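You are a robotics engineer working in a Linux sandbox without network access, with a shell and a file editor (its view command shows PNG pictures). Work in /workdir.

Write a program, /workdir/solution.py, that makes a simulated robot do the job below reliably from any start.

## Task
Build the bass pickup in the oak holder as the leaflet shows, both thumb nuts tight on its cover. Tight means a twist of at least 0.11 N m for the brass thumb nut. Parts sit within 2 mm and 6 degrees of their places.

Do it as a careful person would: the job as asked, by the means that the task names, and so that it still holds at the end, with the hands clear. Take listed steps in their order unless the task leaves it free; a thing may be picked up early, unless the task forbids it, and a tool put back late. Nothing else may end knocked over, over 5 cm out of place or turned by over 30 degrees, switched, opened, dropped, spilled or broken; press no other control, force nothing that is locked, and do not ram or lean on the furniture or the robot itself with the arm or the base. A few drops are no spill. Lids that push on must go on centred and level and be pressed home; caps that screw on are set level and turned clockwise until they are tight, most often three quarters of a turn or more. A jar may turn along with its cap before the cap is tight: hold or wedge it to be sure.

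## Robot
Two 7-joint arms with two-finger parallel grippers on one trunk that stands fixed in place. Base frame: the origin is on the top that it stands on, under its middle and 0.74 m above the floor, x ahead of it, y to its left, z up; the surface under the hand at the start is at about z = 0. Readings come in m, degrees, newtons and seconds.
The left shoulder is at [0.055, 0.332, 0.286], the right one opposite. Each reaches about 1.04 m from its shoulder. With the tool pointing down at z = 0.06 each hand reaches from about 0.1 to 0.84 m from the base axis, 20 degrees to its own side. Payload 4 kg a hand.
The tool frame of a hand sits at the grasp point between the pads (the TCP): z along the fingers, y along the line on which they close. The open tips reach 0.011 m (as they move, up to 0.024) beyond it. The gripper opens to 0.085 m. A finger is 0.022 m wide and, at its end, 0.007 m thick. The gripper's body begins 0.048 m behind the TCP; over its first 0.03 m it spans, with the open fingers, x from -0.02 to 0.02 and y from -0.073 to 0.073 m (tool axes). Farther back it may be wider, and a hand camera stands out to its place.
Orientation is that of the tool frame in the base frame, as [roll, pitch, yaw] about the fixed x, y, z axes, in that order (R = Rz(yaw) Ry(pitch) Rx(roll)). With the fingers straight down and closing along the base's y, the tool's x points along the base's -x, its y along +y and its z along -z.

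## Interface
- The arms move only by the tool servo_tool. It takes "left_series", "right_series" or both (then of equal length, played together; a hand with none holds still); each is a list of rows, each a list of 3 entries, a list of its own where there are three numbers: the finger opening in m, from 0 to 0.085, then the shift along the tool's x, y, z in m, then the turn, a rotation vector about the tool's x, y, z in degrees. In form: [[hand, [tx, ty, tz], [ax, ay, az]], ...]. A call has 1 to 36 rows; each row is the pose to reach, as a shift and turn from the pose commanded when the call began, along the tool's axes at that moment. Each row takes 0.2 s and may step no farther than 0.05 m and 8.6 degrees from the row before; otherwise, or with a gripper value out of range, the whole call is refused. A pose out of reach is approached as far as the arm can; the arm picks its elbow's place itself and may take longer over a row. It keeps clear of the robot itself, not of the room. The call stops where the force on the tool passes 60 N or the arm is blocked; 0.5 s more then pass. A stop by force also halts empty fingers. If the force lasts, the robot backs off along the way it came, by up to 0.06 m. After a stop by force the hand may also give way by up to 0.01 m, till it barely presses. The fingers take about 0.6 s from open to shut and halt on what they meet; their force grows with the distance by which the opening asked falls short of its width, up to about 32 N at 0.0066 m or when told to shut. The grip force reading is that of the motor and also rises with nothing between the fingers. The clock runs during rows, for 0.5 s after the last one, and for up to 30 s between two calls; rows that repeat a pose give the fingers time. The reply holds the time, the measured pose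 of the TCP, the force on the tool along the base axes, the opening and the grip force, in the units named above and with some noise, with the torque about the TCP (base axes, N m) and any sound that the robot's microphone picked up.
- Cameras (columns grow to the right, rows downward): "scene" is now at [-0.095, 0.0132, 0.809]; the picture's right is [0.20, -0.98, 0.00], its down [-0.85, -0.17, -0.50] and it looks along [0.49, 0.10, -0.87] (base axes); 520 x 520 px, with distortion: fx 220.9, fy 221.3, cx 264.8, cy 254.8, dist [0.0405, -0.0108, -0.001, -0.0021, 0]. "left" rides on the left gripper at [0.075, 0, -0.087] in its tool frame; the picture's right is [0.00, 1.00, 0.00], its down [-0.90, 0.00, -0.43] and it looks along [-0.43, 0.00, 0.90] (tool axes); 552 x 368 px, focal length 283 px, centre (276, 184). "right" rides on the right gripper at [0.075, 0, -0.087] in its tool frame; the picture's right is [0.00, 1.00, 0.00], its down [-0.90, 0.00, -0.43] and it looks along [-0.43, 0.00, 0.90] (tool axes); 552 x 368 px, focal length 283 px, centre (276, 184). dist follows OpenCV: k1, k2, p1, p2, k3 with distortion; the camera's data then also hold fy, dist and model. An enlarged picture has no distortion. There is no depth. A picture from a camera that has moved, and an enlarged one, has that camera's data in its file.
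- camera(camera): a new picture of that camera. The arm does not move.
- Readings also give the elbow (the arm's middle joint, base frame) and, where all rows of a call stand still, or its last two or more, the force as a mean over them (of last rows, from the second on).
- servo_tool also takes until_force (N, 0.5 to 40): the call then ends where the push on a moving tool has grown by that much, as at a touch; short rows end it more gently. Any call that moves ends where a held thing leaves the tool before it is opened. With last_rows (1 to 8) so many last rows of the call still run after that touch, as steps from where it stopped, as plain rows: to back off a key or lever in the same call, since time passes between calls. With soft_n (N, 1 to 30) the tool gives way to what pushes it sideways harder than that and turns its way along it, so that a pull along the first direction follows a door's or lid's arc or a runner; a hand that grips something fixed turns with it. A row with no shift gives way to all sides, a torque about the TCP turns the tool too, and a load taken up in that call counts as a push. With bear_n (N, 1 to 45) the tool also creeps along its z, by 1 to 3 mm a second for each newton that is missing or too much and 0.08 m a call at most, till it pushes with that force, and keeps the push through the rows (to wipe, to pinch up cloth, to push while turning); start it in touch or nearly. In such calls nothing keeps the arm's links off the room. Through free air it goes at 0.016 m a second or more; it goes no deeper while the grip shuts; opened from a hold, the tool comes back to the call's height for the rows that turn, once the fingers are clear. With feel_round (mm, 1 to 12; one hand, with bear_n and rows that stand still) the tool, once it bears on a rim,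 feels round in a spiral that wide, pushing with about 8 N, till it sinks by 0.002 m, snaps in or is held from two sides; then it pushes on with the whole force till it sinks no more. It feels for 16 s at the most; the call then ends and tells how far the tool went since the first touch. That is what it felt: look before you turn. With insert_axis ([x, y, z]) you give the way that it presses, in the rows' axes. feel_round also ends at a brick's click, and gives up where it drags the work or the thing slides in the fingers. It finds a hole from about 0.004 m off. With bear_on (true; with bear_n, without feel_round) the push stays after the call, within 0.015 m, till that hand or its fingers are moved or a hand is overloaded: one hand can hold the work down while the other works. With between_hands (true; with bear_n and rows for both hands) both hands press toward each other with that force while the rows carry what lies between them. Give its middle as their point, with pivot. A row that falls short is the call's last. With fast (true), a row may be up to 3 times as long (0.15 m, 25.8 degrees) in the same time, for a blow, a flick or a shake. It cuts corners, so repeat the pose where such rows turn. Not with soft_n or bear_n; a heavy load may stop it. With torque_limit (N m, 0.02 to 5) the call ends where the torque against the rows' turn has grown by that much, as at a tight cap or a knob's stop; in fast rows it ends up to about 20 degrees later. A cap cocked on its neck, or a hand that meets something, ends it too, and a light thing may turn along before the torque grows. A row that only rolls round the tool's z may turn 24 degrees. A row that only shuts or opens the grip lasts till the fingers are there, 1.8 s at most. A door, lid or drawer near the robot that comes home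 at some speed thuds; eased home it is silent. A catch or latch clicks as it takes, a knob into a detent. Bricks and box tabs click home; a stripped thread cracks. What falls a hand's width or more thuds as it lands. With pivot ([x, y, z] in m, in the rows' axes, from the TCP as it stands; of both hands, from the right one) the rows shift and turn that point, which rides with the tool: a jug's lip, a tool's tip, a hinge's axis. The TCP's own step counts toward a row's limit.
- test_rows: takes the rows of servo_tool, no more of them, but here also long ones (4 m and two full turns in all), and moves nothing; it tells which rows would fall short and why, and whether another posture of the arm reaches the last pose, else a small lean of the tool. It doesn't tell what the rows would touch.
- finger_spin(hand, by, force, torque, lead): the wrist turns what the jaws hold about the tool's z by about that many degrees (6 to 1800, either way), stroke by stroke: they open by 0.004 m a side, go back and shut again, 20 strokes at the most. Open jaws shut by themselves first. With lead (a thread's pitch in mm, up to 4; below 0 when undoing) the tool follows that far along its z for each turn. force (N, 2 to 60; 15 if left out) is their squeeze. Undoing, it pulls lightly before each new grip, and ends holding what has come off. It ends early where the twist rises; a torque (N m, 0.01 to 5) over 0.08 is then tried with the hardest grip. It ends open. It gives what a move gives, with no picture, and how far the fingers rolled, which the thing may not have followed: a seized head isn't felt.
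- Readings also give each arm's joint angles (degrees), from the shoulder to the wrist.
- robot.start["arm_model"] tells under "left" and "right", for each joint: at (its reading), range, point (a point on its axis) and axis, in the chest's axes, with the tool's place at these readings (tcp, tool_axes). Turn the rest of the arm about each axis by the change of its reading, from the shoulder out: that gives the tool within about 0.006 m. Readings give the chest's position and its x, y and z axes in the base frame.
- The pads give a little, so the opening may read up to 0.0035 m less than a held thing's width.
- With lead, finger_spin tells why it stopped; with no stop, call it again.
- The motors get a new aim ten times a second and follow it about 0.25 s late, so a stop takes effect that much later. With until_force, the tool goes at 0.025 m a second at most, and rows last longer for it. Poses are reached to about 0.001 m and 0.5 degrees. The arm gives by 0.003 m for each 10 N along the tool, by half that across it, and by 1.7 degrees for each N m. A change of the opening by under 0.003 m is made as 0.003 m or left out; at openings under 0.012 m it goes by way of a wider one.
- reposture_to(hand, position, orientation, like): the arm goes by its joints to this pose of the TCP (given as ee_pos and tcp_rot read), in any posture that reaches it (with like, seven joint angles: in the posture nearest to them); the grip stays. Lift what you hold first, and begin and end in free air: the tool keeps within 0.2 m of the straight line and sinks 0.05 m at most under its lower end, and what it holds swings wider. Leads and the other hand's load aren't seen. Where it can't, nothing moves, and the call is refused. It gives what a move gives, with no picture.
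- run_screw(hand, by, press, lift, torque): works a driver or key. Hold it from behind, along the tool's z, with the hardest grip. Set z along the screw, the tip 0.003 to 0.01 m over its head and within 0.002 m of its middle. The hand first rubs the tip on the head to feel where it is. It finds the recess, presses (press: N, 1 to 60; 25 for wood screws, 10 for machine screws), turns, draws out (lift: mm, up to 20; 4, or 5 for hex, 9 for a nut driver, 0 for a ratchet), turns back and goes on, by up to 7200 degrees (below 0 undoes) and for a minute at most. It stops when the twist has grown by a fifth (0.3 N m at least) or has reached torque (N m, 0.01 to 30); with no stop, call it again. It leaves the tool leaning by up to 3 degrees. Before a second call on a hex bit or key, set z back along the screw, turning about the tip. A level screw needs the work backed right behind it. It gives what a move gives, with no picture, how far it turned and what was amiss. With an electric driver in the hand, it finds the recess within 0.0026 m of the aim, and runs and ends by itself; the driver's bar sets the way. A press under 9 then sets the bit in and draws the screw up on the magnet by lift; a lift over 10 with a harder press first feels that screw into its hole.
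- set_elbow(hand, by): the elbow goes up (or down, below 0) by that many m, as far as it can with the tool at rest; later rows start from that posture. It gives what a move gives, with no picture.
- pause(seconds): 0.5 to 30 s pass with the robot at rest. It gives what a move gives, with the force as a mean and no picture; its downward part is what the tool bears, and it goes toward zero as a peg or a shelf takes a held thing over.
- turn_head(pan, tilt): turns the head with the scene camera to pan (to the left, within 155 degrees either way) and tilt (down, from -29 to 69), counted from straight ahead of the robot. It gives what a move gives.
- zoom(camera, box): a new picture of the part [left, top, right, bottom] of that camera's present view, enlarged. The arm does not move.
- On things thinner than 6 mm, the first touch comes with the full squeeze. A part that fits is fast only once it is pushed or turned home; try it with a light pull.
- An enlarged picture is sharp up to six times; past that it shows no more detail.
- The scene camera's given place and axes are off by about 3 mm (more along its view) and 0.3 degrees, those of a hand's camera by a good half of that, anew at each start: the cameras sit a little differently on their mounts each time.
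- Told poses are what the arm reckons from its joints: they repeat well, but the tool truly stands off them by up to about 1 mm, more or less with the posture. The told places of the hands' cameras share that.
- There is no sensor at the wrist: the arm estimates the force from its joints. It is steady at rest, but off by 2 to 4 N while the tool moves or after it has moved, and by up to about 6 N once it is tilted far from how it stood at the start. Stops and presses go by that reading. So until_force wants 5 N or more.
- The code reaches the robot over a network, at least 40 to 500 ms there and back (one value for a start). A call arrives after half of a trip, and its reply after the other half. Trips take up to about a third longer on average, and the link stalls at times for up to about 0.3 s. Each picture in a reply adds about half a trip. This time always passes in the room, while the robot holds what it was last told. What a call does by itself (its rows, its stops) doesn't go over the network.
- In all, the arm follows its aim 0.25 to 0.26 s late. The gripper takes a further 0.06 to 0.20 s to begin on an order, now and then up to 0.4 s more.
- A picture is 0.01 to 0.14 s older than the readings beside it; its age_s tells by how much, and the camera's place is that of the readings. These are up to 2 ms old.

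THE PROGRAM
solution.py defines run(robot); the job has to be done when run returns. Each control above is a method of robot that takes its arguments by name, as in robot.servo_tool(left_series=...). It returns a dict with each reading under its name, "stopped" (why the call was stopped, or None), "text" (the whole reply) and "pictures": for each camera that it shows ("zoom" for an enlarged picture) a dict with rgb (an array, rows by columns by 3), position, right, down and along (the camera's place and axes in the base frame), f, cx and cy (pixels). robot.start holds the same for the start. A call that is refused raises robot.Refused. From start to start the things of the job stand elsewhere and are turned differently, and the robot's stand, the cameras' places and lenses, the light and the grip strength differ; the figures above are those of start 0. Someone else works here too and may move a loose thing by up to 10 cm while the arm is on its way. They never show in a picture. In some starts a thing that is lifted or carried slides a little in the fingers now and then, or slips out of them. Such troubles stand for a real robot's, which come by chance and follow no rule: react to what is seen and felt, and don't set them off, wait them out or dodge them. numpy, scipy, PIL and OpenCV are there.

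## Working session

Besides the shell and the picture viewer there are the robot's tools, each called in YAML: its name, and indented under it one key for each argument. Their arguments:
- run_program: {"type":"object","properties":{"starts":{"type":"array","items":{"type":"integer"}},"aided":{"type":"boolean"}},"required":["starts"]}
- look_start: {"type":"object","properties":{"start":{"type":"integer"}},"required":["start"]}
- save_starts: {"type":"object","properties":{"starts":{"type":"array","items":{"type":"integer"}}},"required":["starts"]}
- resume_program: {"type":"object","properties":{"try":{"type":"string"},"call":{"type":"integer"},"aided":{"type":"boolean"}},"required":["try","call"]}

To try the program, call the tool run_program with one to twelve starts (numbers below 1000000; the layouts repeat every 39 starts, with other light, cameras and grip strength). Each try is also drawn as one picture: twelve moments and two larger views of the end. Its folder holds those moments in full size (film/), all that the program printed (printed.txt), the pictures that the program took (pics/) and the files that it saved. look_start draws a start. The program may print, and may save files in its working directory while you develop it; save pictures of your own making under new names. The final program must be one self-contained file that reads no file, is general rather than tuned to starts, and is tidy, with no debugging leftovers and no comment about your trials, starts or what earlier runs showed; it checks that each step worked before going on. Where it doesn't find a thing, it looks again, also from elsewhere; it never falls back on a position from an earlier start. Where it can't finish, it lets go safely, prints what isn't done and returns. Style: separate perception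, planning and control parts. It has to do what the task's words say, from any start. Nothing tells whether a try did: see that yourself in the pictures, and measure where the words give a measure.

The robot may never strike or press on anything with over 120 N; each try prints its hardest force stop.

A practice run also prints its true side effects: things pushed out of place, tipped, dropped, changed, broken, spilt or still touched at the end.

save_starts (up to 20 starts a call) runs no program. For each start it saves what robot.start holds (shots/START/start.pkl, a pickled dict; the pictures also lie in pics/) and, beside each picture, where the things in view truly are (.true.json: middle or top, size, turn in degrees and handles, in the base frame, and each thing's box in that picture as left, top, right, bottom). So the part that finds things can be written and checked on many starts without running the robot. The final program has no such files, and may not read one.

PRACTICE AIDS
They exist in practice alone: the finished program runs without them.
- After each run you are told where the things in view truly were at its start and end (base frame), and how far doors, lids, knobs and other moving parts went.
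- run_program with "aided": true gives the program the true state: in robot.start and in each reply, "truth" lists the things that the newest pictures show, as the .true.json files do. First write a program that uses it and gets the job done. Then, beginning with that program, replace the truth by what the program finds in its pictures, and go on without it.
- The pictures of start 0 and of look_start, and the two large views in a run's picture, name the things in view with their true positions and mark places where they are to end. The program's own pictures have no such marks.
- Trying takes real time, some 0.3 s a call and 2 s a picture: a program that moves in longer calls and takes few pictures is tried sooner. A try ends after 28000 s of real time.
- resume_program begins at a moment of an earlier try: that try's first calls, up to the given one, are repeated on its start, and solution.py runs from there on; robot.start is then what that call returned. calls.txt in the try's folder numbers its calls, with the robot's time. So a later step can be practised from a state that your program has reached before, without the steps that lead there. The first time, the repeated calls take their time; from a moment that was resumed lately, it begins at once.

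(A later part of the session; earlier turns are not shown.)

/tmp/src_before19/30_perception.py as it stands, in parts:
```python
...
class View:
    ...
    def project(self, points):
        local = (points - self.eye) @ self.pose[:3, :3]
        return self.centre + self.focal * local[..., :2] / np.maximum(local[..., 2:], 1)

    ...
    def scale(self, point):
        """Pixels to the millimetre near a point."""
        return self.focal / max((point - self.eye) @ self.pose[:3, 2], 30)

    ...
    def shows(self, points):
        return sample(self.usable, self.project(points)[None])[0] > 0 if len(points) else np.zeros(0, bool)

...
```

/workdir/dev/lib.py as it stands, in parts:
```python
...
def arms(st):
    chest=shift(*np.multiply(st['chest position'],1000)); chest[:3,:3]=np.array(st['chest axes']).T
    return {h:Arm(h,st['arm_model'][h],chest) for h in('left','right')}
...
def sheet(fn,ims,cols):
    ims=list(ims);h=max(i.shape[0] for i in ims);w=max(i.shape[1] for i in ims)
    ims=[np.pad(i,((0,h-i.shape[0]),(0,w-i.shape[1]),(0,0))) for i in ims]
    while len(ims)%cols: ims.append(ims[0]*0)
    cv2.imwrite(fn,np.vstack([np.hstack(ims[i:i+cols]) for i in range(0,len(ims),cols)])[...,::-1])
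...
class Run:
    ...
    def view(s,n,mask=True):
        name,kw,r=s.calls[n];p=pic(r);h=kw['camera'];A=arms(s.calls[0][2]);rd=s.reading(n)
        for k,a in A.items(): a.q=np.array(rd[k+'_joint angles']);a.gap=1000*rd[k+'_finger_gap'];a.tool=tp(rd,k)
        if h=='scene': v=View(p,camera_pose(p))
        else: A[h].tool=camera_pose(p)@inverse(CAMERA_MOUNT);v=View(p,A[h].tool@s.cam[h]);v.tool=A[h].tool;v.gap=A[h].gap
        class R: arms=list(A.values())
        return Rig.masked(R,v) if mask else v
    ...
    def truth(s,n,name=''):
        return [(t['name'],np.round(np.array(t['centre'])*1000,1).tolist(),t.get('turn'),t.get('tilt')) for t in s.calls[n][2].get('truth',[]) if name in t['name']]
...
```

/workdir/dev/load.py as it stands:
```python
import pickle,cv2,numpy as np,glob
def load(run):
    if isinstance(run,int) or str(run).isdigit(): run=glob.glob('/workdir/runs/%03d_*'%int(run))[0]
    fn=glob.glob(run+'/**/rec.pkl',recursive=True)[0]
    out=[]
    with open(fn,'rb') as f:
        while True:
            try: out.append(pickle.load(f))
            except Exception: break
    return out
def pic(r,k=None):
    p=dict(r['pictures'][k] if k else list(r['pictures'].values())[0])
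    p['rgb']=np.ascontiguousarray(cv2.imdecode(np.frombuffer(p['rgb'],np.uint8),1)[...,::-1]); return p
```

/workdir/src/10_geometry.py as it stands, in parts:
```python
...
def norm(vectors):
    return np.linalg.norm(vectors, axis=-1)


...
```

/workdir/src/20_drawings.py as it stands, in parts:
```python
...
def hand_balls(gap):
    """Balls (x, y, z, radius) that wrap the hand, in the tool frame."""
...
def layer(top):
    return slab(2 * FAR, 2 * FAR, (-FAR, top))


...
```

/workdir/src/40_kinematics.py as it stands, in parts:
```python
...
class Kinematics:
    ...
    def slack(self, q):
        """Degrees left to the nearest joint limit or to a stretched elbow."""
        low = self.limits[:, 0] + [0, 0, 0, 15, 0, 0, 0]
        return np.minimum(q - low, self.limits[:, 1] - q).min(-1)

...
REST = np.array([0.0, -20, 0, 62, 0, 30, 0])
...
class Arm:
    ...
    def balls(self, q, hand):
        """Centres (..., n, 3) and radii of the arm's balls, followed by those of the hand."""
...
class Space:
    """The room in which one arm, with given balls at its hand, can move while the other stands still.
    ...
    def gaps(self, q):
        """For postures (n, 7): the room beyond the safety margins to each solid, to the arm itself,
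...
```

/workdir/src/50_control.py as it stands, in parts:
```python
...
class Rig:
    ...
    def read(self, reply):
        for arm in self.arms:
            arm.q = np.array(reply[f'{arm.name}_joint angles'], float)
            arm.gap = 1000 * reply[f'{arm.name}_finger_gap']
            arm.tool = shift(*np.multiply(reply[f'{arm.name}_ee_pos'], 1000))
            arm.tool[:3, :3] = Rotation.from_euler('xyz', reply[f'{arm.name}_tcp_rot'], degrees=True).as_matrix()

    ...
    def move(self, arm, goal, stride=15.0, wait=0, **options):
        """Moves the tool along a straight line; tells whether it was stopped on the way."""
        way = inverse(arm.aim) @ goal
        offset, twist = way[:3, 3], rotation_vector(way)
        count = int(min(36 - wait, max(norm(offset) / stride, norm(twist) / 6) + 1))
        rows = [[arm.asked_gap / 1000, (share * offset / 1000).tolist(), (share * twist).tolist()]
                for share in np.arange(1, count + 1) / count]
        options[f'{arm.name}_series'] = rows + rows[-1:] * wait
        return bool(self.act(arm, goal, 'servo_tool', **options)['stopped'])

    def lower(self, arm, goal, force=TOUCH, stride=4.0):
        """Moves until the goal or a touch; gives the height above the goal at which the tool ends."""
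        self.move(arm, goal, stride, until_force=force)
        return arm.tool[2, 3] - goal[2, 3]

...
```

```bash
cd /workdir; cat src/60_job.py; cat dev/ed.py; cat dev/lib.py
```

```text
# ======================================================================================
# The job
# ======================================================================================

TIGHT = 0.15  # newton metres from which a nut counts as tight; the task asks for 0.11 at least
FIRM = 0.22  # newton metres for the last stroke on a nut; a weak grip slides before that
PITCH = 0.7  # of the studs' thread
STROKES = 36  # twice as many as a nut needs
ATTEMPTS = 60  # steps for each part
PATIENCE = 12  # how often the same setback is borne for one part


class Job:
    def __init__(self, robot):
        self.rig = Rig(robot)
        self.planner = Planner(self.rig.arms)
        self.arm = self.rig.arms[0]  # the one at work; the other waits at rest
        self.bench = None
        self.tight = set()  # the seats of the nuts that were felt to be tight
        self.unseen = None  # where a part has left the hand and has not been looked at since

    @property
    def arms(self):
        return [self.arm, self.planner.other(self.arm)]

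    # Getting about

    def check_grip(self):
        arm = self.arm
        if arm.held and not arm.grips(arm.held):
            lost, arm.held = arm.held.moved(arm.tool), None
            self.unseen = lost.middle * [1, 1, 0] + [0, 0, 20]
            raise Setback(f'the {lost.shape.name} has slipped out of the fingers')

    def rise(self):
        """Takes the hand straight up out of the clutter; an empty one then opens wide, to clear its view."""
        arm = self.arm
        missing = HOVER - lowest(arm.aim, wrapped(min(arm.gap, 30), arm.held))
        if missing > 5:
            self.rig.move(arm, raised(arm.aim, missing), stride=10)
        self.check_grip()
        if not arm.held and arm.asked_gap < WIDE_OPEN:
            self.rig.set_fingers(arm, WIDE_OPEN)

    def travel(self, arm, q):
        if arm is not self.arm:
            self.travel(self.arm, REST)
            self.arm = arm
        for _ in range(4):
            if abs(arm.q - q).max() < 1:
                return
            for posture in self.planner.route(arm, q, arm.held) or ():
                self.rig.hop(arm, posture)
                self.check_grip()
                if abs(arm.q - posture).max() > 12:
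                    break
            else:
                if norm(arm.tool[:3, 3] - arm.kinematics.forward(q)[:3, 3]) < 5:
                    return
        raise Setback(f'the {arm.name} arm has no way to its next place')

    def over(self, move):
        """Whether the arm is near enough to the top of a move to go on without changing its posture."""
        return move.arm is self.arm and abs(move.q - self.arm.q).max() < 25 and apart(
            self.arm.tool, move.tool) < 15 and angle_between(self.arm.tool, move.tool) < 8

    def line_up(self, move):
        self.rig.move(self.arm, raised(move.tool, self.arm.aim[2, 3] - move.tool[2, 3]), stride=8)

    # Looking

    def get_ready(self):
        """Takes both arms out of the way and finds how their cameras sit."""
        for arm in self.rig.arms[::-1]:
            self.arm = arm
            self.travel(arm, REST)
            self.rig.set_fingers(arm, WIDE_OPEN)
            for _ in range(3):
                camera, support = locate_camera(self.rig.finger_view(arm), arm.gap)
                if support > SURE:
                    arm.camera = camera
                    break
            else:
                raise Setback(f'the {arm.name} camera does not show the fingers')

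    def find_holder(self):
        for ys in ((-100, 750), (-100, 350), (100, 550), (300, 750), (-500, 0), (-750, -300)):
            seen = find(self.rig.overlook(grid((150, 470), ys)), HOLDER, lambda points: abs(points[:, 0] - 330) < 220)
            for holder in sorted(seen, key=lambda thing: -thing.support):
                holder = settle(self.rig.overlook(holder.corners(30)), holder, 6, 3)
                if holder.support > SURE:
                    return holder
        raise Setback('the holder is not to be seen')

    def survey(self):
        """Maps the work place from the head, then puts the map right by a close look at the holder."""
        bench = self.bench = self.planner.bench = Bench(self.find_holder())
        bench.leaflet = settle(self.rig.overlook(bench.leaflet.corners(60)), bench.leaflet, 72, 6)
        bench.pole_block = settle(self.rig.overlook(bench.pole_block.corners(40)), bench.pole_block, 30, 8)
        for x, y, _ in grid((-200, 0, 200), (-240, 0, 240)):
            bench.observe(self.rig.overlook(apply(bench.axes, grid((x - 135, x + 135), (y - 150, y + 150), (0, 20)))))
        for distance in (250, 210, 300):
            if bench.register(self.look_at(bench.frame[:3, 3], distance), reach=16):
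                return bench.follow()
        raise Setback('the holder cannot be measured')

    def look_from(self, point, distance, points, **directions):
        move = self.planner.viewpoint(point, distance, self.arms, **directions)
        if not move:
            raise Setback('a place is out of sight of the hands')
        self.travel(move.arm, move.q)
        return self.rig.look(self.arm, points)

    def look_at(self, point, distance=250):
        return self.look_from(point, distance, point + grid((-110, 110), (-110, 110)))

    def search(self, seat):
        """The loose parts for a seat that have given the least trouble. If none is known, or only such as
        have given much, the hand looks for others, in the likeliest places first."""
        bench = self.bench
        for looks in range(7):
            things = [thing for thing in bench.loose if thing.shape is seat.shape]
            least = min(map(bench.troubles, things), default=None)
            if things and (least < 3 or looks > 1):
                return [thing for thing in things if bench.troubles(thing) == least]
            with contextlib.suppress(Setback):
                bench.observe(self.look_at(bench.likeliest()))
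        self.unseen = bench.target(seat)[:3, 3]  # it may be in its seat after all
        raise Setback(f'no {seat.shape.name} is to be found')

    # Handling

    def approach(self, things, seat):
        """Goes to a part, and gives it with its grasp once a close look has borne them out."""
        bench, planner = self.bench, self.planner
        thing, move = planner.fetching(things, seat, self.arms)
        if not move:
            thing, move = planner.fetching([other for thing in things for other in planner.neighbours(thing)], None, self.arms)
        if not move:
            thing = random.choice(things)
            bench.observe(self.look_at(thing.middle))
        for _ in range(3 if move else 0):
            self.travel(move.arm, move.q)
            bench.observe(self.rig.look(self.arm, thing.corners(35)))
            move = thing in bench.loose and planner.fetching([thing], seat, self.arms)[1]
            if not move:
                break
            if self.over(move):
                return thing, move
        bench.failures.append(thing.middle)
        raise Setback(f'the {thing.shape.name} ' + ('cannot be got at' if thing in bench.loose else 'has gone from its place'))

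    def pick(self, thing, move):
        arm, rig = self.arm, self.rig
        arm.asked_gap = move.gap
        self.line_up(move)
        if rig.lower(arm, move.tool) < 2:
            rig.set_fingers(arm, 0)
            if arm.grips(thing):
                self.bench.loose.remove(thing)
                arm.held = move.held
                return self.rise()
            rig.set_fingers(arm, max(move.gap, arm.gap + RELEASE))
        self.bench.failures.append(thing.middle)
        raise Setback(f'the fingers did not get hold of the {thing.shape.name}')

    def drag(self, thing, move):
        """Draws a part over the bench with the shut fingertips on its top."""
        arm, rig = self.arm, self.rig
        self.bench.failures.append(thing.middle)
        arm.asked_gap = 0.0
        self.line_up(move)
        self.unseen = thing.middle + move.stroke / 2
        if rig.lower(arm, raised(move.tool, -4), force=8, stride=3) < 7:
            rig.move(arm, raised(arm.aim, -2))
            rig.move(arm, shift(*move.stroke) @ arm.aim, stride=4, until_force=30)
            thing.pose = shift(*(arm.tool - move.tool)[:2, 3]) @ thing.pose

    def let_go(self, gap):
        self.rig.set_fingers(self.arm, gap)
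        thing, self.arm.held = self.arm.held.moved(self.arm.tool), None
        return thing

    def topple(self, thing):
        """Pushes a part that stands on its edge between the open fingers over onto its underside."""
        arm, tall = self.arm, thing.shape.width
        self.unseen = thing.middle
        self.rig.move(arm, raised(arm.aim, tall - 3 - lowest(arm.aim, hand_balls(arm.gap))), stride=5)
        self.rig.move(arm, shift(*-(6 + 0.6 * tall) * thing.pose[:3, 2]) @ arm.aim, stride=3, until_force=15)

    def set_down(self):
        """Leaves the held part on a free spot, to be taken afresh."""
        arm, bench = self.arm, self.bench
        move = self.planner.setting_down(arm) or self.planner.straight_down(arm)
        self.travel(arm, move.q)
        height = self.rig.lower(arm, raised(move.tool, -2))
        self.check_grip()
        if height > 7:
            bench.doubt[norm(bench.cells - arm.held.moved(move.tool).middle) < 50] = 1
            raise Setback(f'the spot for the {arm.held.shape.name} is taken')
        thing = self.let_go(move.gap)
        if thing.on_edge:
            return self.topple(thing)
        bench.loose.append(thing.moved(shift(z=-thing.bottom)))

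    def aim(self, seat):
        """Measures the held part and the pickup in one picture; tells whether the part showed as it should."""
        arm, bench = self.arm, self.bench
        view = self.rig.look(arm, np.vstack([Thing(seat.shape, bench.target(seat)).corners(25), arm.held.moved(arm.tool).corners(5)]))
        arm.held = measure_held(view, arm.tool, arm.held)
        blockers = arm.held.moved(arm.tool).solids
        view.usable &= view.beside(blockers)
        if bench.register(view, blockers) and seat.host.host:
            bench.remeasure(view, seat.host)
        return arm.held.support > 0.25

    def bring(self, seat):
        """Takes the held part to above its seat; gives the move into it, or None if this grip has none."""
        arm = self.arm
        for visit in range(4):
            move = self.planner.best(arm, self.planner.placings(arm.held, seat))
            if not move or visit and self.over(move):
                return move
            self.travel(arm, move.q)
            if not self.aim(seat):
                break
        return None

    def insert(self, seat, move):
        """Lowers the held part into its seat, gently; tells whether it went all the way."""
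        arm, rig, planner = self.arm, self.rig, self.planner
        self.line_up(move)
        for nudge in ((0, 0), (0, 0), (1, 0), (-1, 0), (0, 0.7), (0, -0.7), (2, 0), (-2, 0)):
            rig.lower(arm, raised(planner.seating(arm.held, seat, arm.tool), seat.entry + 4), stride=8)
            self.check_grip()
            if not self.aim(seat) or not planner.placings(arm.held, seat):
                break
            goal = planner.seating(arm.held, seat, arm.tool) @ shift(*nudge)
            rig.move(arm, rig.trimmed(arm, raised(goal, seat.entry + 3)))
            stop = planner.release_height(goal, seat)
            for _ in range(2):
                height = stop - 1 + rig.lower(arm, rig.trimmed(arm, raised(goal, stop - 1)), force=6, stride=1)
                self.check_grip()
                if height < stop + seat.slack:
                    return True
                if height > seat.entry - 2:
                    break
            rig.move(arm, raised(arm.aim, max(3, seat.entry + 4 - height)), stride=3)
        return False

    def tighten(self, seat, loosen=0):
        """Screws down the nut on a stud, after some strokes the other way, until it is tight in two strokes running."""
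        move = self.planner.screwing(seat, self.arms)
        if not move:
            raise Setback(f'the {seat.name} cannot be got at')
        self.travel(move.arm, move.q)
        arm, rig, bench = self.arm, self.rig, self.bench
        bench.register(rig.look(arm, Thing(NUT, bench.target(seat)).corners(25)))
        self.unseen = bench.target(seat)[:3, 3]
        move.tool[:3, 3] = self.planner.seating(NUT_GRIP, seat, move.tool)[:3, 3]
        arm.asked_gap, stops = move.gap, 0
        self.line_up(move)
        if rig.lower(arm, move.tool) > 3:
            raise Setback(f'the fingers did not get round the {seat.name}')
        for stroke in [-STROKE] * loosen + [STROKE] * STROKES:
            rig.move(arm, move.tool @ turn(z=-stroke / 2))
            stop = rig.spin(arm, stroke, TIGHT if stops < 2 else FIRM, PITCH)
            if stops == 2:
                return self.tight.add(seat)
            if 'nothing' in stop or 'blocked' in stop:
                break
            stops = stops + 1 if stroke > 0 and 'torque asked' in stop else 0
        raise Setback(f'the {seat.name} did not get tight')

    def place(self, seat):
        """Puts a part into its seat, or sets it down where it is easier to take or out of the way."""
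        if not self.arm.held:
            thing, move = self.approach(self.bench.strays or self.search(seat), seat)
            if move.stroke is not None:
                return self.drag(thing, move)
            self.pick(thing, move)
        move = self.bring(seat)
        if not move:
            return self.set_down()
        self.unseen = self.bench.target(seat)[:3, 3]
        if not self.insert(seat, move):
            self.rise()
            return self.set_down()
        self.let_go(move.gap)
        if seat.shape is NUT:
            self.rise()
            self.tighten(seat)

    def confirm(self, seat):
        """A part counts as seated only once it is seen to be. A long one needs a view from the side for that."""
        bench = self.bench
        part = Thing(seat.shape, bench.target(seat))
        for swerve in (None, 20) if seat.shape.round else (0, 25):
            if swerve is None:
                view = self.rig.look(self.arm, part.corners(25))
            else:
                azimuths = heading(bench.frame) + swerve + np.array([90, -90])
                view = self.look_from(part.middle, 190, part.corners(15), azimuths=azimuths, slants=(-38, 35, -28))
            bench.register(view, part.solids)
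            seen, seated = bench.inspect(view, seat)
            if seated:
                return bench.accept(view, seat)
        seat.pose = None
        if seat.shape is NUT and seen.support > SURE:
            self.tight.discard(seat)
            seat.pose = inverse(bench.frame) @ seen.pose
        elif seat in self.tight:
            bench.accept(view, seat)
        elif seen.support > SURE and not seat.shape.round:
            bench.loose.append(seen)

    def review(self, seat):
        """Looks where a part has left the hand: it may be in its seat, on the pickup or on the bench."""
        bench, point = self.bench, self.unseen
        if norm(point - bench.target(seat)[:3, 3]) < 70:
            self.confirm(seat)
        self.unseen = None
        if seat.pose is None:
            bench.suspect(point)
            bench.observe(self.look_at(point, 210))

    def attempt(self, seat):
        self.rise()
        if self.unseen is not None and not self.arm.held:
            self.review(seat)
        elif seat.pose is None:
            self.place(seat)
        else:
            self.tighten(seat, loosen=2)

    def done(self, seat):
        return self.unseen is None and seat.pose is not None and (seat.shape is not NUT or seat in self.tight)

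    def build(self):
        for seat in self.bench.seats[1:]:
            setbacks = Counter()
            for _ in range(ATTEMPTS):
                try:
                    self.attempt(seat)
                except Setback as setback:
                    setbacks[str(setback)] += 1
                if self.done(seat) or PATIENCE in setbacks.values():
                    break
            if not self.done(seat):
                trouble = max(setbacks, key=setbacks.get, default='it does not sit right')
                raise Setback(f'the {seat.name} could not be put in: {trouble}')

    def finish(self):
        """Lets go safely and takes the hand away."""
        arm = self.arm
        with contextlib.suppress(Setback):
            if arm.held:
                self.rise()
                self.set_down()
        with contextlib.suppress(Setback):
            if arm.held:
                move = self.planner.straight_down(arm)
                self.rig.lower(arm, move.tool)
                self.let_go(move.gap)
            if self.bench:
                self.rise()
            self.travel(arm, REST)

    def undone(self):
        seats = self.bench.seats if self.bench else leaflet_steps()
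        return [seat.name for seat in seats if seat.pose is None or seat.shape is NUT and seat not in self.tight]


def run(robot):
    job = Job(robot)
    try:
        job.get_ready()
        job.survey()
        job.build()
    except Setback as reason:
        print(f'Giving up: {reason}.')
    job.finish()
    undone = job.undone()
    print(f'Not done: {", ".join(undone)}.' if undone else 'The pickup is built and both thumb nuts are tight.')
def sub(fn,*pairs):
    import glob;fn=glob.glob('/workdir/src/%s*'%fn)[0] if '/' not in fn else fn
    s=open(fn).read()
    for a,b in zip(pairs[::2],pairs[1::2]):
        assert a in s,(fn,a)
        s=s.replace(a,b)
    open(fn,'w').write(s)
def between(fn,a,b,new):
    import glob;fn=glob.glob('/workdir/src/%s*'%fn)[0] if '/' not in fn else fn
    s=open(fn).read();i=s.index(a);j=s.index(b,i) if b else len(s)
    open(fn,'w').write(s[:i]+new+s[j:])
import glob as _g,sys,pickle,time
sys.path.insert(0,'/workdir/dev')
from load import *
for _f in sorted(_g.glob('/workdir/src/*.py')): exec(compile(open(_f).read(),_f,'exec'))
np.set_printoptions(precision=1,suppress=True,linewidth=170)
def arms(st):
    chest=shift(*np.multiply(st['chest position'],1000)); chest[:3,:3]=np.array(st['chest axes']).T
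    return {h:Arm(h,st['arm_model'][h],chest) for h in('left','right')}
def tp(r,h):
    T=shift(*np.multiply(r[h+'_ee_pos'],1000));T[:3,:3]=Rotation.from_euler('xyz',r[h+'_tcp_rot'],degrees=True).as_matrix();return T
def draw(view,things,blockers=(),gain=.75,k=1,mask=True):
    im=np.clip((view.rgb/255.)**gain*255,0,255).astype('u1').copy()
    if mask: im[view.usable==0]=(im[view.usable==0]*[.75,.75,1]).astype('u1')
    im=cv2.resize(im,None,fx=k,fy=k,interpolation=cv2.INTER_CUBIC)
    for t in things:
        e=view.edges(t.shape,t.pose,blockers)
        for u in view.project(apply(t.pose,e[:,0]))*k:
            if abs(u).max()<5000: cv2.circle(im,tuple(((u-.5)*16).astype(int).tolist()),12,(0,255,0),-1,cv2.LINE_AA,4)
        u=view.project(t.middle)*k
        if abs(u).max()<5000: cv2.putText(im,'%s %.2f'%(t.shape.name[-5:],t.support),(int(u[0])+8,int(u[1])-8),0,.4,(255,255,0),1)
    return im
def sheet(fn,ims,cols):
    ims=list(ims);h=max(i.shape[0] for i in ims);w=max(i.shape[1] for i in ims)
    ims=[np.pad(i,((0,h-i.shape[0]),(0,w-i.shape[1]),(0,0))) for i in ims]
    while len(ims)%cols: ims.append(ims[0]*0)
    cv2.imwrite(fn,np.vstack([np.hstack(ims[i:i+cols]) for i in range(0,len(ims),cols)])[...,::-1])
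def tw(P): return np.r_[P[:3,3],rotation_vector(P)]
SH={s.name:s for s in list(KIT)+[HOLDER,POLE_BLOCK]}
class Run:
    def __init__(s,name):
        s.L=load(name if '/' in name else 'runs/'+name.replace('_','_start'));s.calls={n:(name,kw,r) for n,name,kw,r,t in s.L if not name.startswith('note')}
        s.states=[(n,kw) for n,name,kw,r,t in s.L if name=='note:state'];s.fits=[(n,kw) for n,name,kw,r,t in s.L if name=='note:fit']
        s.cam={h:a[0] for h,a in s.states[0][1]['blob']['arms'].items()} if s.states else {'left':CAMERA_MOUNT,'right':CAMERA_MOUNT}
    def reading(s,n):
        while 'left_ee_pos' not in s.calls[n][2]: n-=1
        return s.calls[n][2]
    def view(s,n,mask=True):
        name,kw,r=s.calls[n];p=pic(r);h=kw['camera'];A=arms(s.calls[0][2]);rd=s.reading(n)
        for k,a in A.items(): a.q=np.array(rd[k+'_joint angles']);a.gap=1000*rd[k+'_finger_gap'];a.tool=tp(rd,k)
        if h=='scene': v=View(p,camera_pose(p))
        else: A[h].tool=camera_pose(p)@inverse(CAMERA_MOUNT);v=View(p,A[h].tool@s.cam[h]);v.tool=A[h].tool;v.gap=A[h].gap
        class R: arms=list(A.values())
        return Rig.masked(R,v) if mask else v
    def bench(s,n):
        b=[kw for m,kw in s.states if m<n][-1]['blob'];B=Bench(Thing(HOLDER,b['frame']));B.frame=b['frame']
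        for seat,p in zip(B.seats,b['seats']): seat.pose=p
        B.pole_block.pose=b['block'];B.leaflet.pose=b['leaflet'];B.cells=b['cells'];B.doubt=b['doubt'].copy();B.loose=[Thing(SH[a],p,su) for a,p,su in b['loose']];return B
    def truth(s,n,name=''):
        return [(t['name'],np.round(np.array(t['centre'])*1000,1).tolist(),t.get('turn'),t.get('tilt')) for t in s.calls[n][2].get('truth',[]) if name in t['name']]
def crop(im,uv,k=2,w=276,h=184):
    x,y=int(np.clip(uv[0]-w/2,0,im.shape[1]-w)),int(np.clip(uv[1]-h/2,0,im.shape[0]-h));return im[y:y+h,x:x+w]
```

```bash
cd /workdir; cat dev/lg.sh; ls runs/021_start7 | head; wc -l runs/021_start7/calls.txt; n=$(grep -c . runs/021_start7/calls.txt); dev/lg.sh 021_7 $((n-14)) $n 330; cat dev/kin.py
```

```text
#!/bin/bash
# lg.sh run from to
awk -v a=$2 -v b=$3 '$1>=a && $1<=b' /workdir/runs/${1/_/_start}/log.txt | sed 's/\([0-9]\) *[0-9]*\.[0-9] /\1 /; s/, /,/g' | grep -v "gone \[\] new \[\]" | cut -c1-${4:-170}
calls.txt
film
film.png
log.txt
pics
printed.txt
rec.pkl
solution.py
370 runs/021_start7/calls.txt
 359 !! SETBACK near pole 5 the left arm has no way to its next place
 359 fetching [pole@[56.1,412.4,9.5] h0 up1.00 s0.62,Move(left [67.6,423.9,27.0] tilt-42 yaw45 gap25 c13.6)]
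 363 !! SETBACK near pole 5 the left arm has no way to its next place
 363 fetching [pole@[56.1,412.4,9.5] h0 up1.00 s0.62,Move(left [67.6,423.9,27.0] tilt-42 yaw45 gap25 c13.6)]
 367 !! SETBACK near pole 5 the left arm has no way to its next place
# kinematic dry run of the job on true layouts
exec(open('/workdir/dev/lib.py').read())
import multiprocessing as mp,os
LAY=pickle.load(open('/workdir/dev/layouts.pkl','rb'));ST=Run('017_8').calls[0][2];V=int(os.environ.get('V',0))
class FakeView:
    usable=np.ones((2,2),'u1')
    def beside(s,x): return s.usable
class FakeRig(Rig):
    def __init__(s):
        A=arms(ST);s.arms=[A['right'],A['left']];s.travel=0
        for a in s.arms: s.put(a,REST)
    def put(s,a,q): a.q=np.array(q,float);a.tool=a.aim=a.kinematics.forward(a.q)
    def hop(s,a,q): s.travel+=abs(q-a.q).max()/20;s.put(a,q)
    def move(s,a,goal,stride=15,wait=0,**o):
        q=a.q[None];start=a.aim
        for sh in np.linspace(0,1,6)[1:]: q,ok=a.kinematics.converge(q,between_poses(start,goal,sh))
        s.put(a,q[0]);a.gap=a.asked_gap or s.width;return False
    def spin(s,a,*k): return 'torque asked'
    def look(s,a,p): return FakeView()
Bench.observe=lambda s,v:None;Bench.register=lambda s,v,b=(),reach=3:True;Bench.remeasure=lambda s,v,seat:None
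Bench.inspect=lambda s,v,seat:(Thing(seat.shape,s.target(seat)),s.inside is seat)
measure_held=lambda v,t,h:h
class FakeJob(Job):
    def pick(s,thing,move):
        s.rig.width=thing.breadth;s.note('pick',thing.shape.name,thing.middle.round(),move.arm.name,'tilt %.0f c%.1f'%(np.degrees(np.arccos(-move.tool[2,2])),move.cost));return Job.pick(s,thing,move)
    def drag(s,thing,move):
        s.note('drag',thing.shape.name,thing.middle.round(),move.stroke.round(),move.arm.name,'tilt %.0f c%.1f'%(np.degrees(np.arccos(-move.tool[2,2])),move.cost));s.drags=getattr(s,'drags',[])+[(thing.shape.name,thing.middle[:2].round().tolist())];s.rig.width=0;Job.drag(s,thing,move)
    def look_at(s,*a): return FakeView()
    def insert(s,seat,move):
        r=Job.insert(s,seat,move);s.bench.inside=seat if r else None;return r
    def set_down(s): Job.set_down(s);s.downs.append((s.bench.loose[-1].shape.name[-4:],s.last));s.note('  down',s.bench.loose[-1].middle.round())
    def note(s,*a):
        if a[0]=='pick': s.last=a[2][:2].astype(int).tolist()
        if V: print(*a)
    def attempt(s,seat):
        try: Job.attempt(s,seat)
        except Setback as e: s.note('!!',e);s.sb.append(str(e));raise
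def lying(c,yaw): return shift(c[0],c[1])@turn(z=yaw)@attitudes(POLE)[1]
def one(k):
    global Rig,ATTEMPTS
    random.seed(k);h,P=LAY[k%39];Rig0=Rig;Rig=lambda r:FakeRig();J=FakeJob(None);Rig=Rig0;J.downs=[];J.sb=[];ATTEMPTS=14
    B=J.bench=J.planner.bench=Bench(Thing(HOLDER,shift(*h)@turn(z=90)));B.doubt*=0;B.inside=None
    B.loose=[Thing(SH[n],lying(c,y+90) if t>45 else shift(c[0],c[1],max(0,round(c[2]-SH[n].height/2-.5)))@turn(z=y)) for n,c,y,t in P] if k<39 else []
    rng=np.random.default_rng(k)
    for shape,n in KIT.items():
        while sum(t.shape is shape for t in B.loose)<n:
            c=rng.choice(B.cells[B.within(B.cells)&(norm(B.cells-[*h,0])<(200 if k<39 else 370))&(B.cells[:,0]>20)])+rng.uniform(-10,10,3);y=rng.uniform(0,360)
            t=Thing(shape,lying(c,y) if shape is POLE and k>=39 and rng.random()<.2 else shift(*c[:2])@turn(z=y))
            if distances(t.outline(),solids_of(B.things)+B.fixtures+[cylinder(55,s*332,(0,300),55) for s in SIDES]+B.leaflet.solids).min()>6 and distances(np.vstack([o.outline() for o in B.things]),t.solids).min()>6: B.loose.append(t)
    t0=time.process_time();fails=[]
    for seat in B.seats[1:]:
        for _ in range(ATTEMPTS):
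            try: J.attempt(seat)
            except Setback: pass
            if J.done(seat): break
        else:
            t=J.arm.held.moved(J.arm.tool) if J.arm.held else max((t for t in B.loose if t.shape is seat.shape),key=B.troubles,default=Thing(NUT,np.eye(4)));J.arm.held=None
            fails.append((seat.name,t.middle.round().astype(int).tolist(),round(heading(t.pose)%180),round(t.lean),J.sb[-1][-22:] if J.sb else ''));seat.pose=seat.host.pose@seat.place;J.tight.add(seat);J.unseen=None
            if t in B.loose: B.loose.remove(t)
    print(k,int(h[1]),'cpu %.0f move %.0f sb %d downs %d'%(time.process_time()-t0,J.rig.travel,len(J.sb),len(J.downs)),getattr(J,'drags',''),J.downs[:int(os.environ.get('D',0))] or '','FAIL %s'%fails if fails else '',flush=True)
if __name__=='__main__':
    ks=sum((list(range(*map(int,a.split(':')))) if ':' in a else [int(a)] for a in sys.argv[1:]),[])
    mp.Pool(2).map(one,ks,1) if len(ks)>1 else one(ks[0])
```

```bash
cd /workdir; dev/lg.sh 021_7 316 330 420 | head -30; cat > /tmp/a.py <<'E'
exec(open('/workdir/dev/lib.py').read())
R=Run('021_7')
for n in range(320,330):
    name,kw,r=R.calls[n]
    print(n,name,str(kw)[:200] if name!='servo_tool' else '', '|', str(r.get('text',r))[:300].replace('\n',' ') if isinstance(r,dict) else str(r)[:400])
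print([ (n,name) for n,name,kw,r,t in R.L if 'refus' in name.lower() or 'refus' in str(r)[:200].lower()][:5])
E
python3 /tmp/a.py; grep -i refus runs/021_start7/calls.txt | head -3
```

```text
 323 !! SETBACK near pole 5 the left arm has no way to its next place
 323 fetching [pole@[56.1,412.4,9.5] h0 up1.00 s0.62,Move(left [67.6,423.9,27.0] tilt-42 yaw45 gap25 c13.6)]
 327 !! SETBACK near pole 5 the left arm has no way to its next place
 327 fetching [pole@[56.1,412.4,9.5] h0 up1.00 s0.62,Move(left [67.6,423.9,27.0] tilt-42 yaw45 gap25 c13.6)]
320 reposture_to {'hand': 'left', 'position': [0.07047362014532234, 0.424114806336266, 0.10204596653041995], 'orientation': [-179.72192578066577, 41.69194986356298, 44.447291404581605], 'like': [-42.84626897294125, 32 | time: 740.0 left_ee_pos: [0.0703, 0.4237, 0.1021] left_tcp_rot: [-179.6, 41.7, 44.3] left_force: [-1.3, -3.4, 2.0] left_ft_torque: [0.56, -0.41, 0.0] left_finger_gap: 0.0852 left_gripper_force: 0.2 left_joint angles: [-42.7, 32.9, 18.1, 137.2, 2.7, 51.5, 15.0] left_elbow: [0.225, 0.4901, 0.6381] rig
321 servo_tool  | time: 741.4 left_ee_pos: [0.0703, 0.4236, 0.102] left_tcp_rot: [-179.6, 41.8, 44.4] left_force: [-1.5, -3.5, 1.9] left_ft_torque: [0.57, -0.43, 0.0] left_finger_gap: 0.0852 left_gripper_force: 0.0 left_joint angles: [-42.7, 32.9, 18.1, 137.2, 2.7, 51.5, 15.0] left_elbow: [0.225, 0.4901, 0.6381] left
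322 servo_tool  | time: 742.6 left_ee_pos: [0.0703, 0.4236, 0.1021] left_tcp_rot: [-179.6, 41.8, 44.4] left_force: [-1.4, -3.4, 1.9] left_ft_torque: [0.55, -0.42, -0.01] left_finger_gap: 0.0852 left_gripper_force: 0.0 left_joint angles: [-42.7, 32.9, 18.1, 137.2, 2.7, 51.5, 15.0] left_elbow: [0.225, 0.4901, 0.6381] r
323 servo_tool  | time: 744.1 left_ee_pos: [0.0703, 0.4236, 0.1021] left_tcp_rot: [-179.6, 41.8, 44.4] left_force: [-1.3, -3.5, 2.0] left_ft_torque: [0.58, -0.42, -0.01] left_finger_gap: 0.0852 left_gripper_force: 0.1 left_joint angles: [-42.7, 32.9, 18.1, 137.2, 2.7, 51.5, 15.0] left_elbow: [0.225, 0.4901, 0.6381] l
324 servo_tool  | time: 746.3 left_ee_pos: [0.0703, 0.4236, 0.1021] left_tcp_rot: [-179.6, 41.8, 44.4] left_force: [-1.3, -3.6, 1.9] left_ft_torque: [0.58, -0.41, -0.01] left_finger_gap: 0.0852 left_gripper_force: 0.0 left_joint angles: [-42.7, 32.9, 18.1, 137.2, 2.7, 51.5, 15.0] left_elbow: [0.225, 0.4901, 0.6381] l
325 servo_tool  | time: 747.8 left_ee_pos: [0.0703, 0.4236, 0.1021] left_tcp_rot: [-179.6, 41.8, 44.4] left_force: [-1.5, -3.5, 1.9] left_ft_torque: [0.57, -0.43, 0.0] left_finger_gap: 0.0852 left_gripper_force: 0.0 left_joint angles: [-42.7, 32.9, 18.1, 137.2, 2.7, 51.5, 15.0] left_elbow: [0.225, 0.4901, 0.6381] lef
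326 servo_tool  | time: 749.4 left_ee_pos: [0.0703, 0.4236, 0.1021] left_tcp_rot: [-179.6, 41.8, 44.4] left_force: [-1.5, -3.4, 1.9] left_ft_torque: [0.56, -0.43, 0.01] left_finger_gap: 0.0852 left_gripper_force: 0.0 left_joint angles: [-42.7, 32.9, 18.1, 137.2, 2.7, 51.5, 15.0] left_elbow: [0.225, 0.4901, 0.6381] le
327 servo_tool  | time: 750.9 left_ee_pos: [0.0703, 0.4236, 0.1021] left_tcp_rot: [-179.6, 41.8, 44.4] left_force: [-1.4, -3.5, 2.2] left_ft_torque: [0.59, -0.45, 0.0] left_finger_gap: 0.0852 left_gripper_force: 0.0 left_joint angles: [-42.7, 32.9, 18.1, 137.2, 2.7, 51.5, 15.0] left_elbow: [0.225, 0.4901, 0.6381] lef
328 servo_tool  | time: 753.0 left_ee_pos: [0.0703, 0.4236, 0.1021] left_tcp_rot: [-179.6, 41.8, 44.4] left_force: [-1.4, -3.4, 1.9] left_ft_torque: [0.56, -0.43, 0.0] left_finger_gap: 0.0852 left_gripper_force: 0.0 left_joint angles: [-42.7, 32.9, 18.1, 137.2, 2.7, 51.5, 15.0] left_elbow: [0.225, 0.4901, 0.6381] lef
329 servo_tool  | time: 754.5 left_ee_pos: [0.0703, 0.4236, 0.1021] left_tcp_rot: [-179.6, 41.8, 44.4] left_force: [-1.5, -3.5, 1.9] left_ft_torque: [0.57, -0.44, 0.0] left_finger_gap: 0.0852 left_gripper_force: 0.1 left_joint angles: [-42.7, 32.9, 18.1, 137.2, 2.7, 51.5, 15.0] left_elbow: [0.225, 0.4901, 0.6381] lef
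[(310, 'note:refused'), (316, 'note:refused'), (317, 'note:refused'), (320, 'note:refused'), (322, 'note:refused')]
```

```bash
cd /workdir; cat > /tmp/a.py <<'E'
exec(open('/workdir/dev/lib.py').read())
R=Run('021_7')
k=0
for n,name,kw,r,t in R.L:
    if name=='note:refused' and k<6: print(n,str(kw)[:700]);k+=1
for n in range(308,322):
    name,kw,r=R.calls[n]
    if 'left_ee_pos' in r: print(n,name,np.round(kw.get('like',[])),r['left_joint angles'],r['left_ee_pos'],r['stopped'])
import glob
for d in sorted(glob.glob('runs/02[01]_start*')):
    L=load(d);f=[kw for n,name,kw,r,t in L if name=='note:refused']
    if f: print(d,len(f),str(f[0])[-260:])
E
python3 /tmp/a.py
```

```text
310 {'call': 'reposture_to', 'why': 'it found no way there; nothing moved', 'kw': {'hand': 'left', 'position': [0.06757788373189783, 0.42388655923829316, 0.09900293118364231], 'orientation': [-179.99999999887515, 41.99999999934588, 45.0965221923526], 'like': [-23.275352005340014, 40.976885747320864, 48.23755577375688, 137.96657258021236, -12.985042552799296, 52.89735552435662, 40.64355703662239]}}
316 {'call': 'reposture_to', 'why': 'it found no way there; nothing moved', 'kw': {'hand': 'left', 'position': [0.06889445476748768, 0.42308318554673024, 0.10247587458750593], 'orientation': [178.97915840905864, 42.212898180546276, 43.2246271760889], 'like': [-35.95475685538162, 34.70095871872728, 28.4679824048707, 137.32080814228172, -2.24898456600734, 51.817349071938295, 24.225235361244568]}}
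317 {'call': 'reposture_to', 'why': 'it found no way there; nothing moved', 'kw': {'hand': 'left', 'position': [0.06732065869489542, 0.4206346488093706, 0.10120983434541779], 'orientation': [178.93321455951852, 42.843487951343704, 43.97108813388511], 'like': [-30.02307274466557, 37.61415827354569, 37.705327080515644, 137.61943485561608, -7.25670278890526, 52.32659234319551, 31.907493231335042]}}
320 {'call': 'reposture_to', 'why': 'it found no way there; nothing moved', 'kw': {'hand': 'left', 'position': [0.06790249995865554, 0.41988526997636827, 0.10238053277678023], 'orientation': [178.6178526342566, 42.9712466961285, 43.4517403485443], 'like': [-32.32241181772227, 36.50276252173942, 33.98628659356928, 137.48331126773925, -5.322502343295981, 52.36589330231741, 28.935909088155608]}}
322 {'call': 'reposture_to', 'why': 'it found no way there; nothing moved', 'kw': {'hand': 'left', 'position': [0.06804026648683828, 0.4199969954534305, 0.1028685732726226], 'orientation': [178.62674621365124, 42.95411634759429, 43.20479022133163], 'like': [-33.03194947163704, 36.073701600291955, 32.67675011830197, 137.4524847138842, -4.554438666436496, 52.34829922625868, 27.81304249075394]}}
323 {'call': 'reposture_to', 'why': 'it found no way there; nothing moved', 'kw': {'hand': 'left', 'position': [0.06804026648683828, 0.4199969954534305, 0.1028685732726226], 'orientation': [178.62674621365124, 42.95411634759429, 43.20479022133163], 'like': [-33.03194947163704, 36.073701600291955, 32.67675011830197, 137.4524847138842, -4.554438666436496, 52.34829922625868, 27.81304249075394]}}
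308 servo_tool [] [21.2, 18.8, 2.7, 134.4, 16.2, 30.7, -122.8] [0.3227, 0.2889, 0.0977] None
310 reposture_to [  1.  25.  27. 135.   4.  48. -42.] [0.0, 24.3, 26.4, 134.8, 3.9, 48.4, -42.5] [0.182, 0.4359, 0.1106] None
311 servo_tool [] [-7.9, 26.2, 25.1, 135.2, 3.2, 49.2, -31.5] [0.1576, 0.4398, 0.1072] None
312 servo_tool [] [-15.2, 28.2, 23.7, 135.6, 2.9, 49.9, -21.5] [0.1349, 0.4406, 0.105] None
313 servo_tool [] [-22.5, 29.7, 22.4, 136.1, 2.5, 50.4, -12.0] [0.1146, 0.4382, 0.1031] None
314 servo_tool [] [-29.9, 31.3, 20.9, 136.4, 2.4, 50.8, -2.2] [0.0967, 0.4343, 0.1017] None
315 servo_tool [] [-36.9, 32.5, 19.5, 136.9, 2.4, 50.8, 6.9] [0.0814, 0.4294, 0.1002] None
316 servo_tool [] [-43.2, 33.4, 18.3, 137.3, 2.4, 50.8, 14.7] [0.0698, 0.4241, 0.0992] None
317 servo_tool [] [-43.0, 33.1, 18.1, 137.2, 2.5, 51.4, 15.0] [0.0703, 0.4239, 0.1014] None
318 servo_tool [] [-43.0, 33.1, 18.1, 137.2, 2.5, 51.4, 15.0] [0.0703, 0.4239, 0.1013] None
319 servo_tool [] [-43.0, 33.1, 18.1, 137.2, 2.5, 51.4, 15.0] [0.0703, 0.4239, 0.1013] None
320 reposture_to [-43.  33.  18. 137.   3.  51.  15.] [-42.7, 32.9, 18.1, 137.2, 2.7, 51.5, 15.0] [0.0703, 0.4237, 0.1021] None
321 servo_tool [] [-42.7, 32.9, 18.1, 137.2, 2.7, 51.5, 15.0] [0.0703, 0.4236, 0.102] None
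runs/021_start7 49 655923829316, 0.09900293118364231], 'orientation': [-179.99999999887515, 41.99999999934588, 45.0965221923526], 'like': [-23.275352005340014, 40.976885747320864, 48.23755577375688, 137.96657258021236, -12.985042552799296, 52.89735552435662, 40.64355703662239]}}
```

```bash
cd /workdir; cat > /tmp/a.py <<'E'
exec(open('/workdir/dev/lib.py').read())
R=Run('021_7');A=arms(R.calls[0][2]);a=A['left']
S=Space(a,hand_balls(85),[layer(0)],A['right'],REST)
for q in ([-23.3,41,48.2,138,-13,52.9,40.6],[-36,34.7,28.5,137.3,-2.2,51.8,24.2],[-33,36.1,32.7,137.5,-4.6,52.3,27.8],[-42.7,32.9,18.1,137.2,2.7,51.5,15.0],[-36.9,32.5,19.5,136.9,2.4,50.8,6.9],[21.2,18.8,2.7,134.4,16.2,30.7,-122.8]):
    q=np.array([q]);print(S.gaps(q)[0], a.kinematics.slack(q))
    c,r=a.balls(q[0],hand_balls(85));D=norm(c[:,None]-c)-r[:,None]-r;D=np.where(S.outer[:,None]&S.inner,D,999);i,j=np.unravel_index(D.argmin(),D.shape);print('  ',i,j,D.min(),c[i],r[i],c[j])
print(a.kinematics.limits)
import glob
out=[]
for d in sorted(glob.glob('runs/0[12][0-9]_start*')):
    try: L=load(d)
    except Exception: continue
    A=arms(L[0][3]);
    for n,name,kw,r,t in L:
        if name=='reposture_to' or name=='note:refused' and kw['call']=='reposture_to':
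            k=kw if name=='reposture_to' else kw['kw']
            if 'like' not in k: continue
            a=A[k['hand']];S=Space(a,hand_balls(85),[layer(0)],A['right' if k['hand']=='left' else 'left'],REST)
            out.append((float(S.gaps(np.array([k['like']]))[0,1]),name!='reposture_to',d[5:],n,np.round(k['like']).tolist()))
out.sort();print(len(out))
print([(round(o[0]),o[1],o[2]) for o in out if o[2]!='021_start7'][:30])
print([(round(o[0]),o[2],o[3],o[4]) for o in out if o[1] and o[2]!='021_start7'][:12])
E
python3 /tmp/a.py
```

```text
[ 83.6   1.7 528.3 161.6 445. ] [7.]
   25 1 9.697007812436858 [ 91.7 377.6  98.3] 0.0 [ 60.1 330.1  80.9]
[ 86.4   2.8 524.9 197.9 383.5] [7.7]
   25 1 10.762444370056826 [ 91.9 377.2 102.4] 0.0 [ 60.1 330.1  80.9]
[ 86.5  -0.  525.8 192.2 398. ] [7.5]
   25 1 7.960073684705783 [ 91.4 373.5 103.2] 0.0 [ 60.1 330.1  80.9]
[ 86.7   3.6 522.6 207.1 356.6] [7.8]
   25 1 11.586664987087183 [ 93.6 377.6 101.4] 0.0 [ 60.1 330.1  80.9]
[ 79.5  14.2 524.6 206.3 370. ] [8.1]
   25 1 22.245881325894075 [105.9 384.5  93.5] 0.0 [ 60.1 330.1  80.9]
[ 85.7  71.4 476.8 212.2 318.4] [10.6]
   18 9 85.7059067534341 [281.7 252.1 488.5] 42.0 [117.8 318.5 456.3]
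[[-175.  175.]
 [-126.  126.]
 [-175.  175.]
 [   2.  145.]
 [-175.  175.]
 [-117.  117.]
 [-175.  175.]]Traceback (most recent call last):
  File "/tmp/a.py", line 16, in <module>
    k=kw if name=='reposture_to' else kw['kw']
                                      ~~^^^^^^
KeyError: 'kw'
```

```bash
cd /workdir; export OMP_NUM_THREADS=1 OPENBLAS_NUM_THREADS=1; cat > /tmp/a.py <<'E'
exec(open('/workdir/dev/lib.py').read())
R=Run('021_2');ims=[]
p=np.array([312,279,7.])
for n,(name,kw,r) in R.calls.items():
    if name=='zoom' and n>560 and kw['camera']!='scene':
        v=R.view(n,False)
        if v.shows(p[None])[0] and v.scale(p)>1.2:
            ims.append((v.scale(p),n,v))
ims.sort(key=lambda a:-a[0]);print([(round(s,1),n) for s,n,v in ims[:12]],R.truth(ims[0][1],'nut'))
out=[]
seen=[]
for s,n,v in ims:
    if any(norm(v.eye-e)<40 for e in seen): continue
    seen.append(v.eye);u=v.project(p);k=14/s
    M=np.array([[k,0,200-k*u[0]],[0,k,200-k*u[1]]]);out.append(cv2.warpAffine(v.rgb,M,(400,400),flags=cv2.INTER_CUBIC));print(n,v.eye-p)
    if len(out)==6: break
sheet('pics/s0.png',out,3)
E
python3 /tmp/a.py
```

```text
[(np.float64(3.9), 775), (np.float64(3.2), 760), (np.float64(3.0), 753), (np.float64(3.0), 794), (np.float64(2.9), 755), (np.float64(2.5), 789), (np.float64(2.4), 585), (np.float64(2.0), 597), (np.float64(1.8), 639), (np.float64(1.7), 751), (np.float64(1.7), 656), (np.float64(1.6), 732)] [('brass thumb nut', [334.0, 13.0, 51.0], None, 0)]
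775 [178.8  42.4 247.2]
760 [-21.7  66.3 183.1]
753 [123.4  34.4 116.4]
755 [  39.  -109.   141.1]
789 [ -0.4 -55.  197.1]
585 [  38.4 -333.6  242.8]
```

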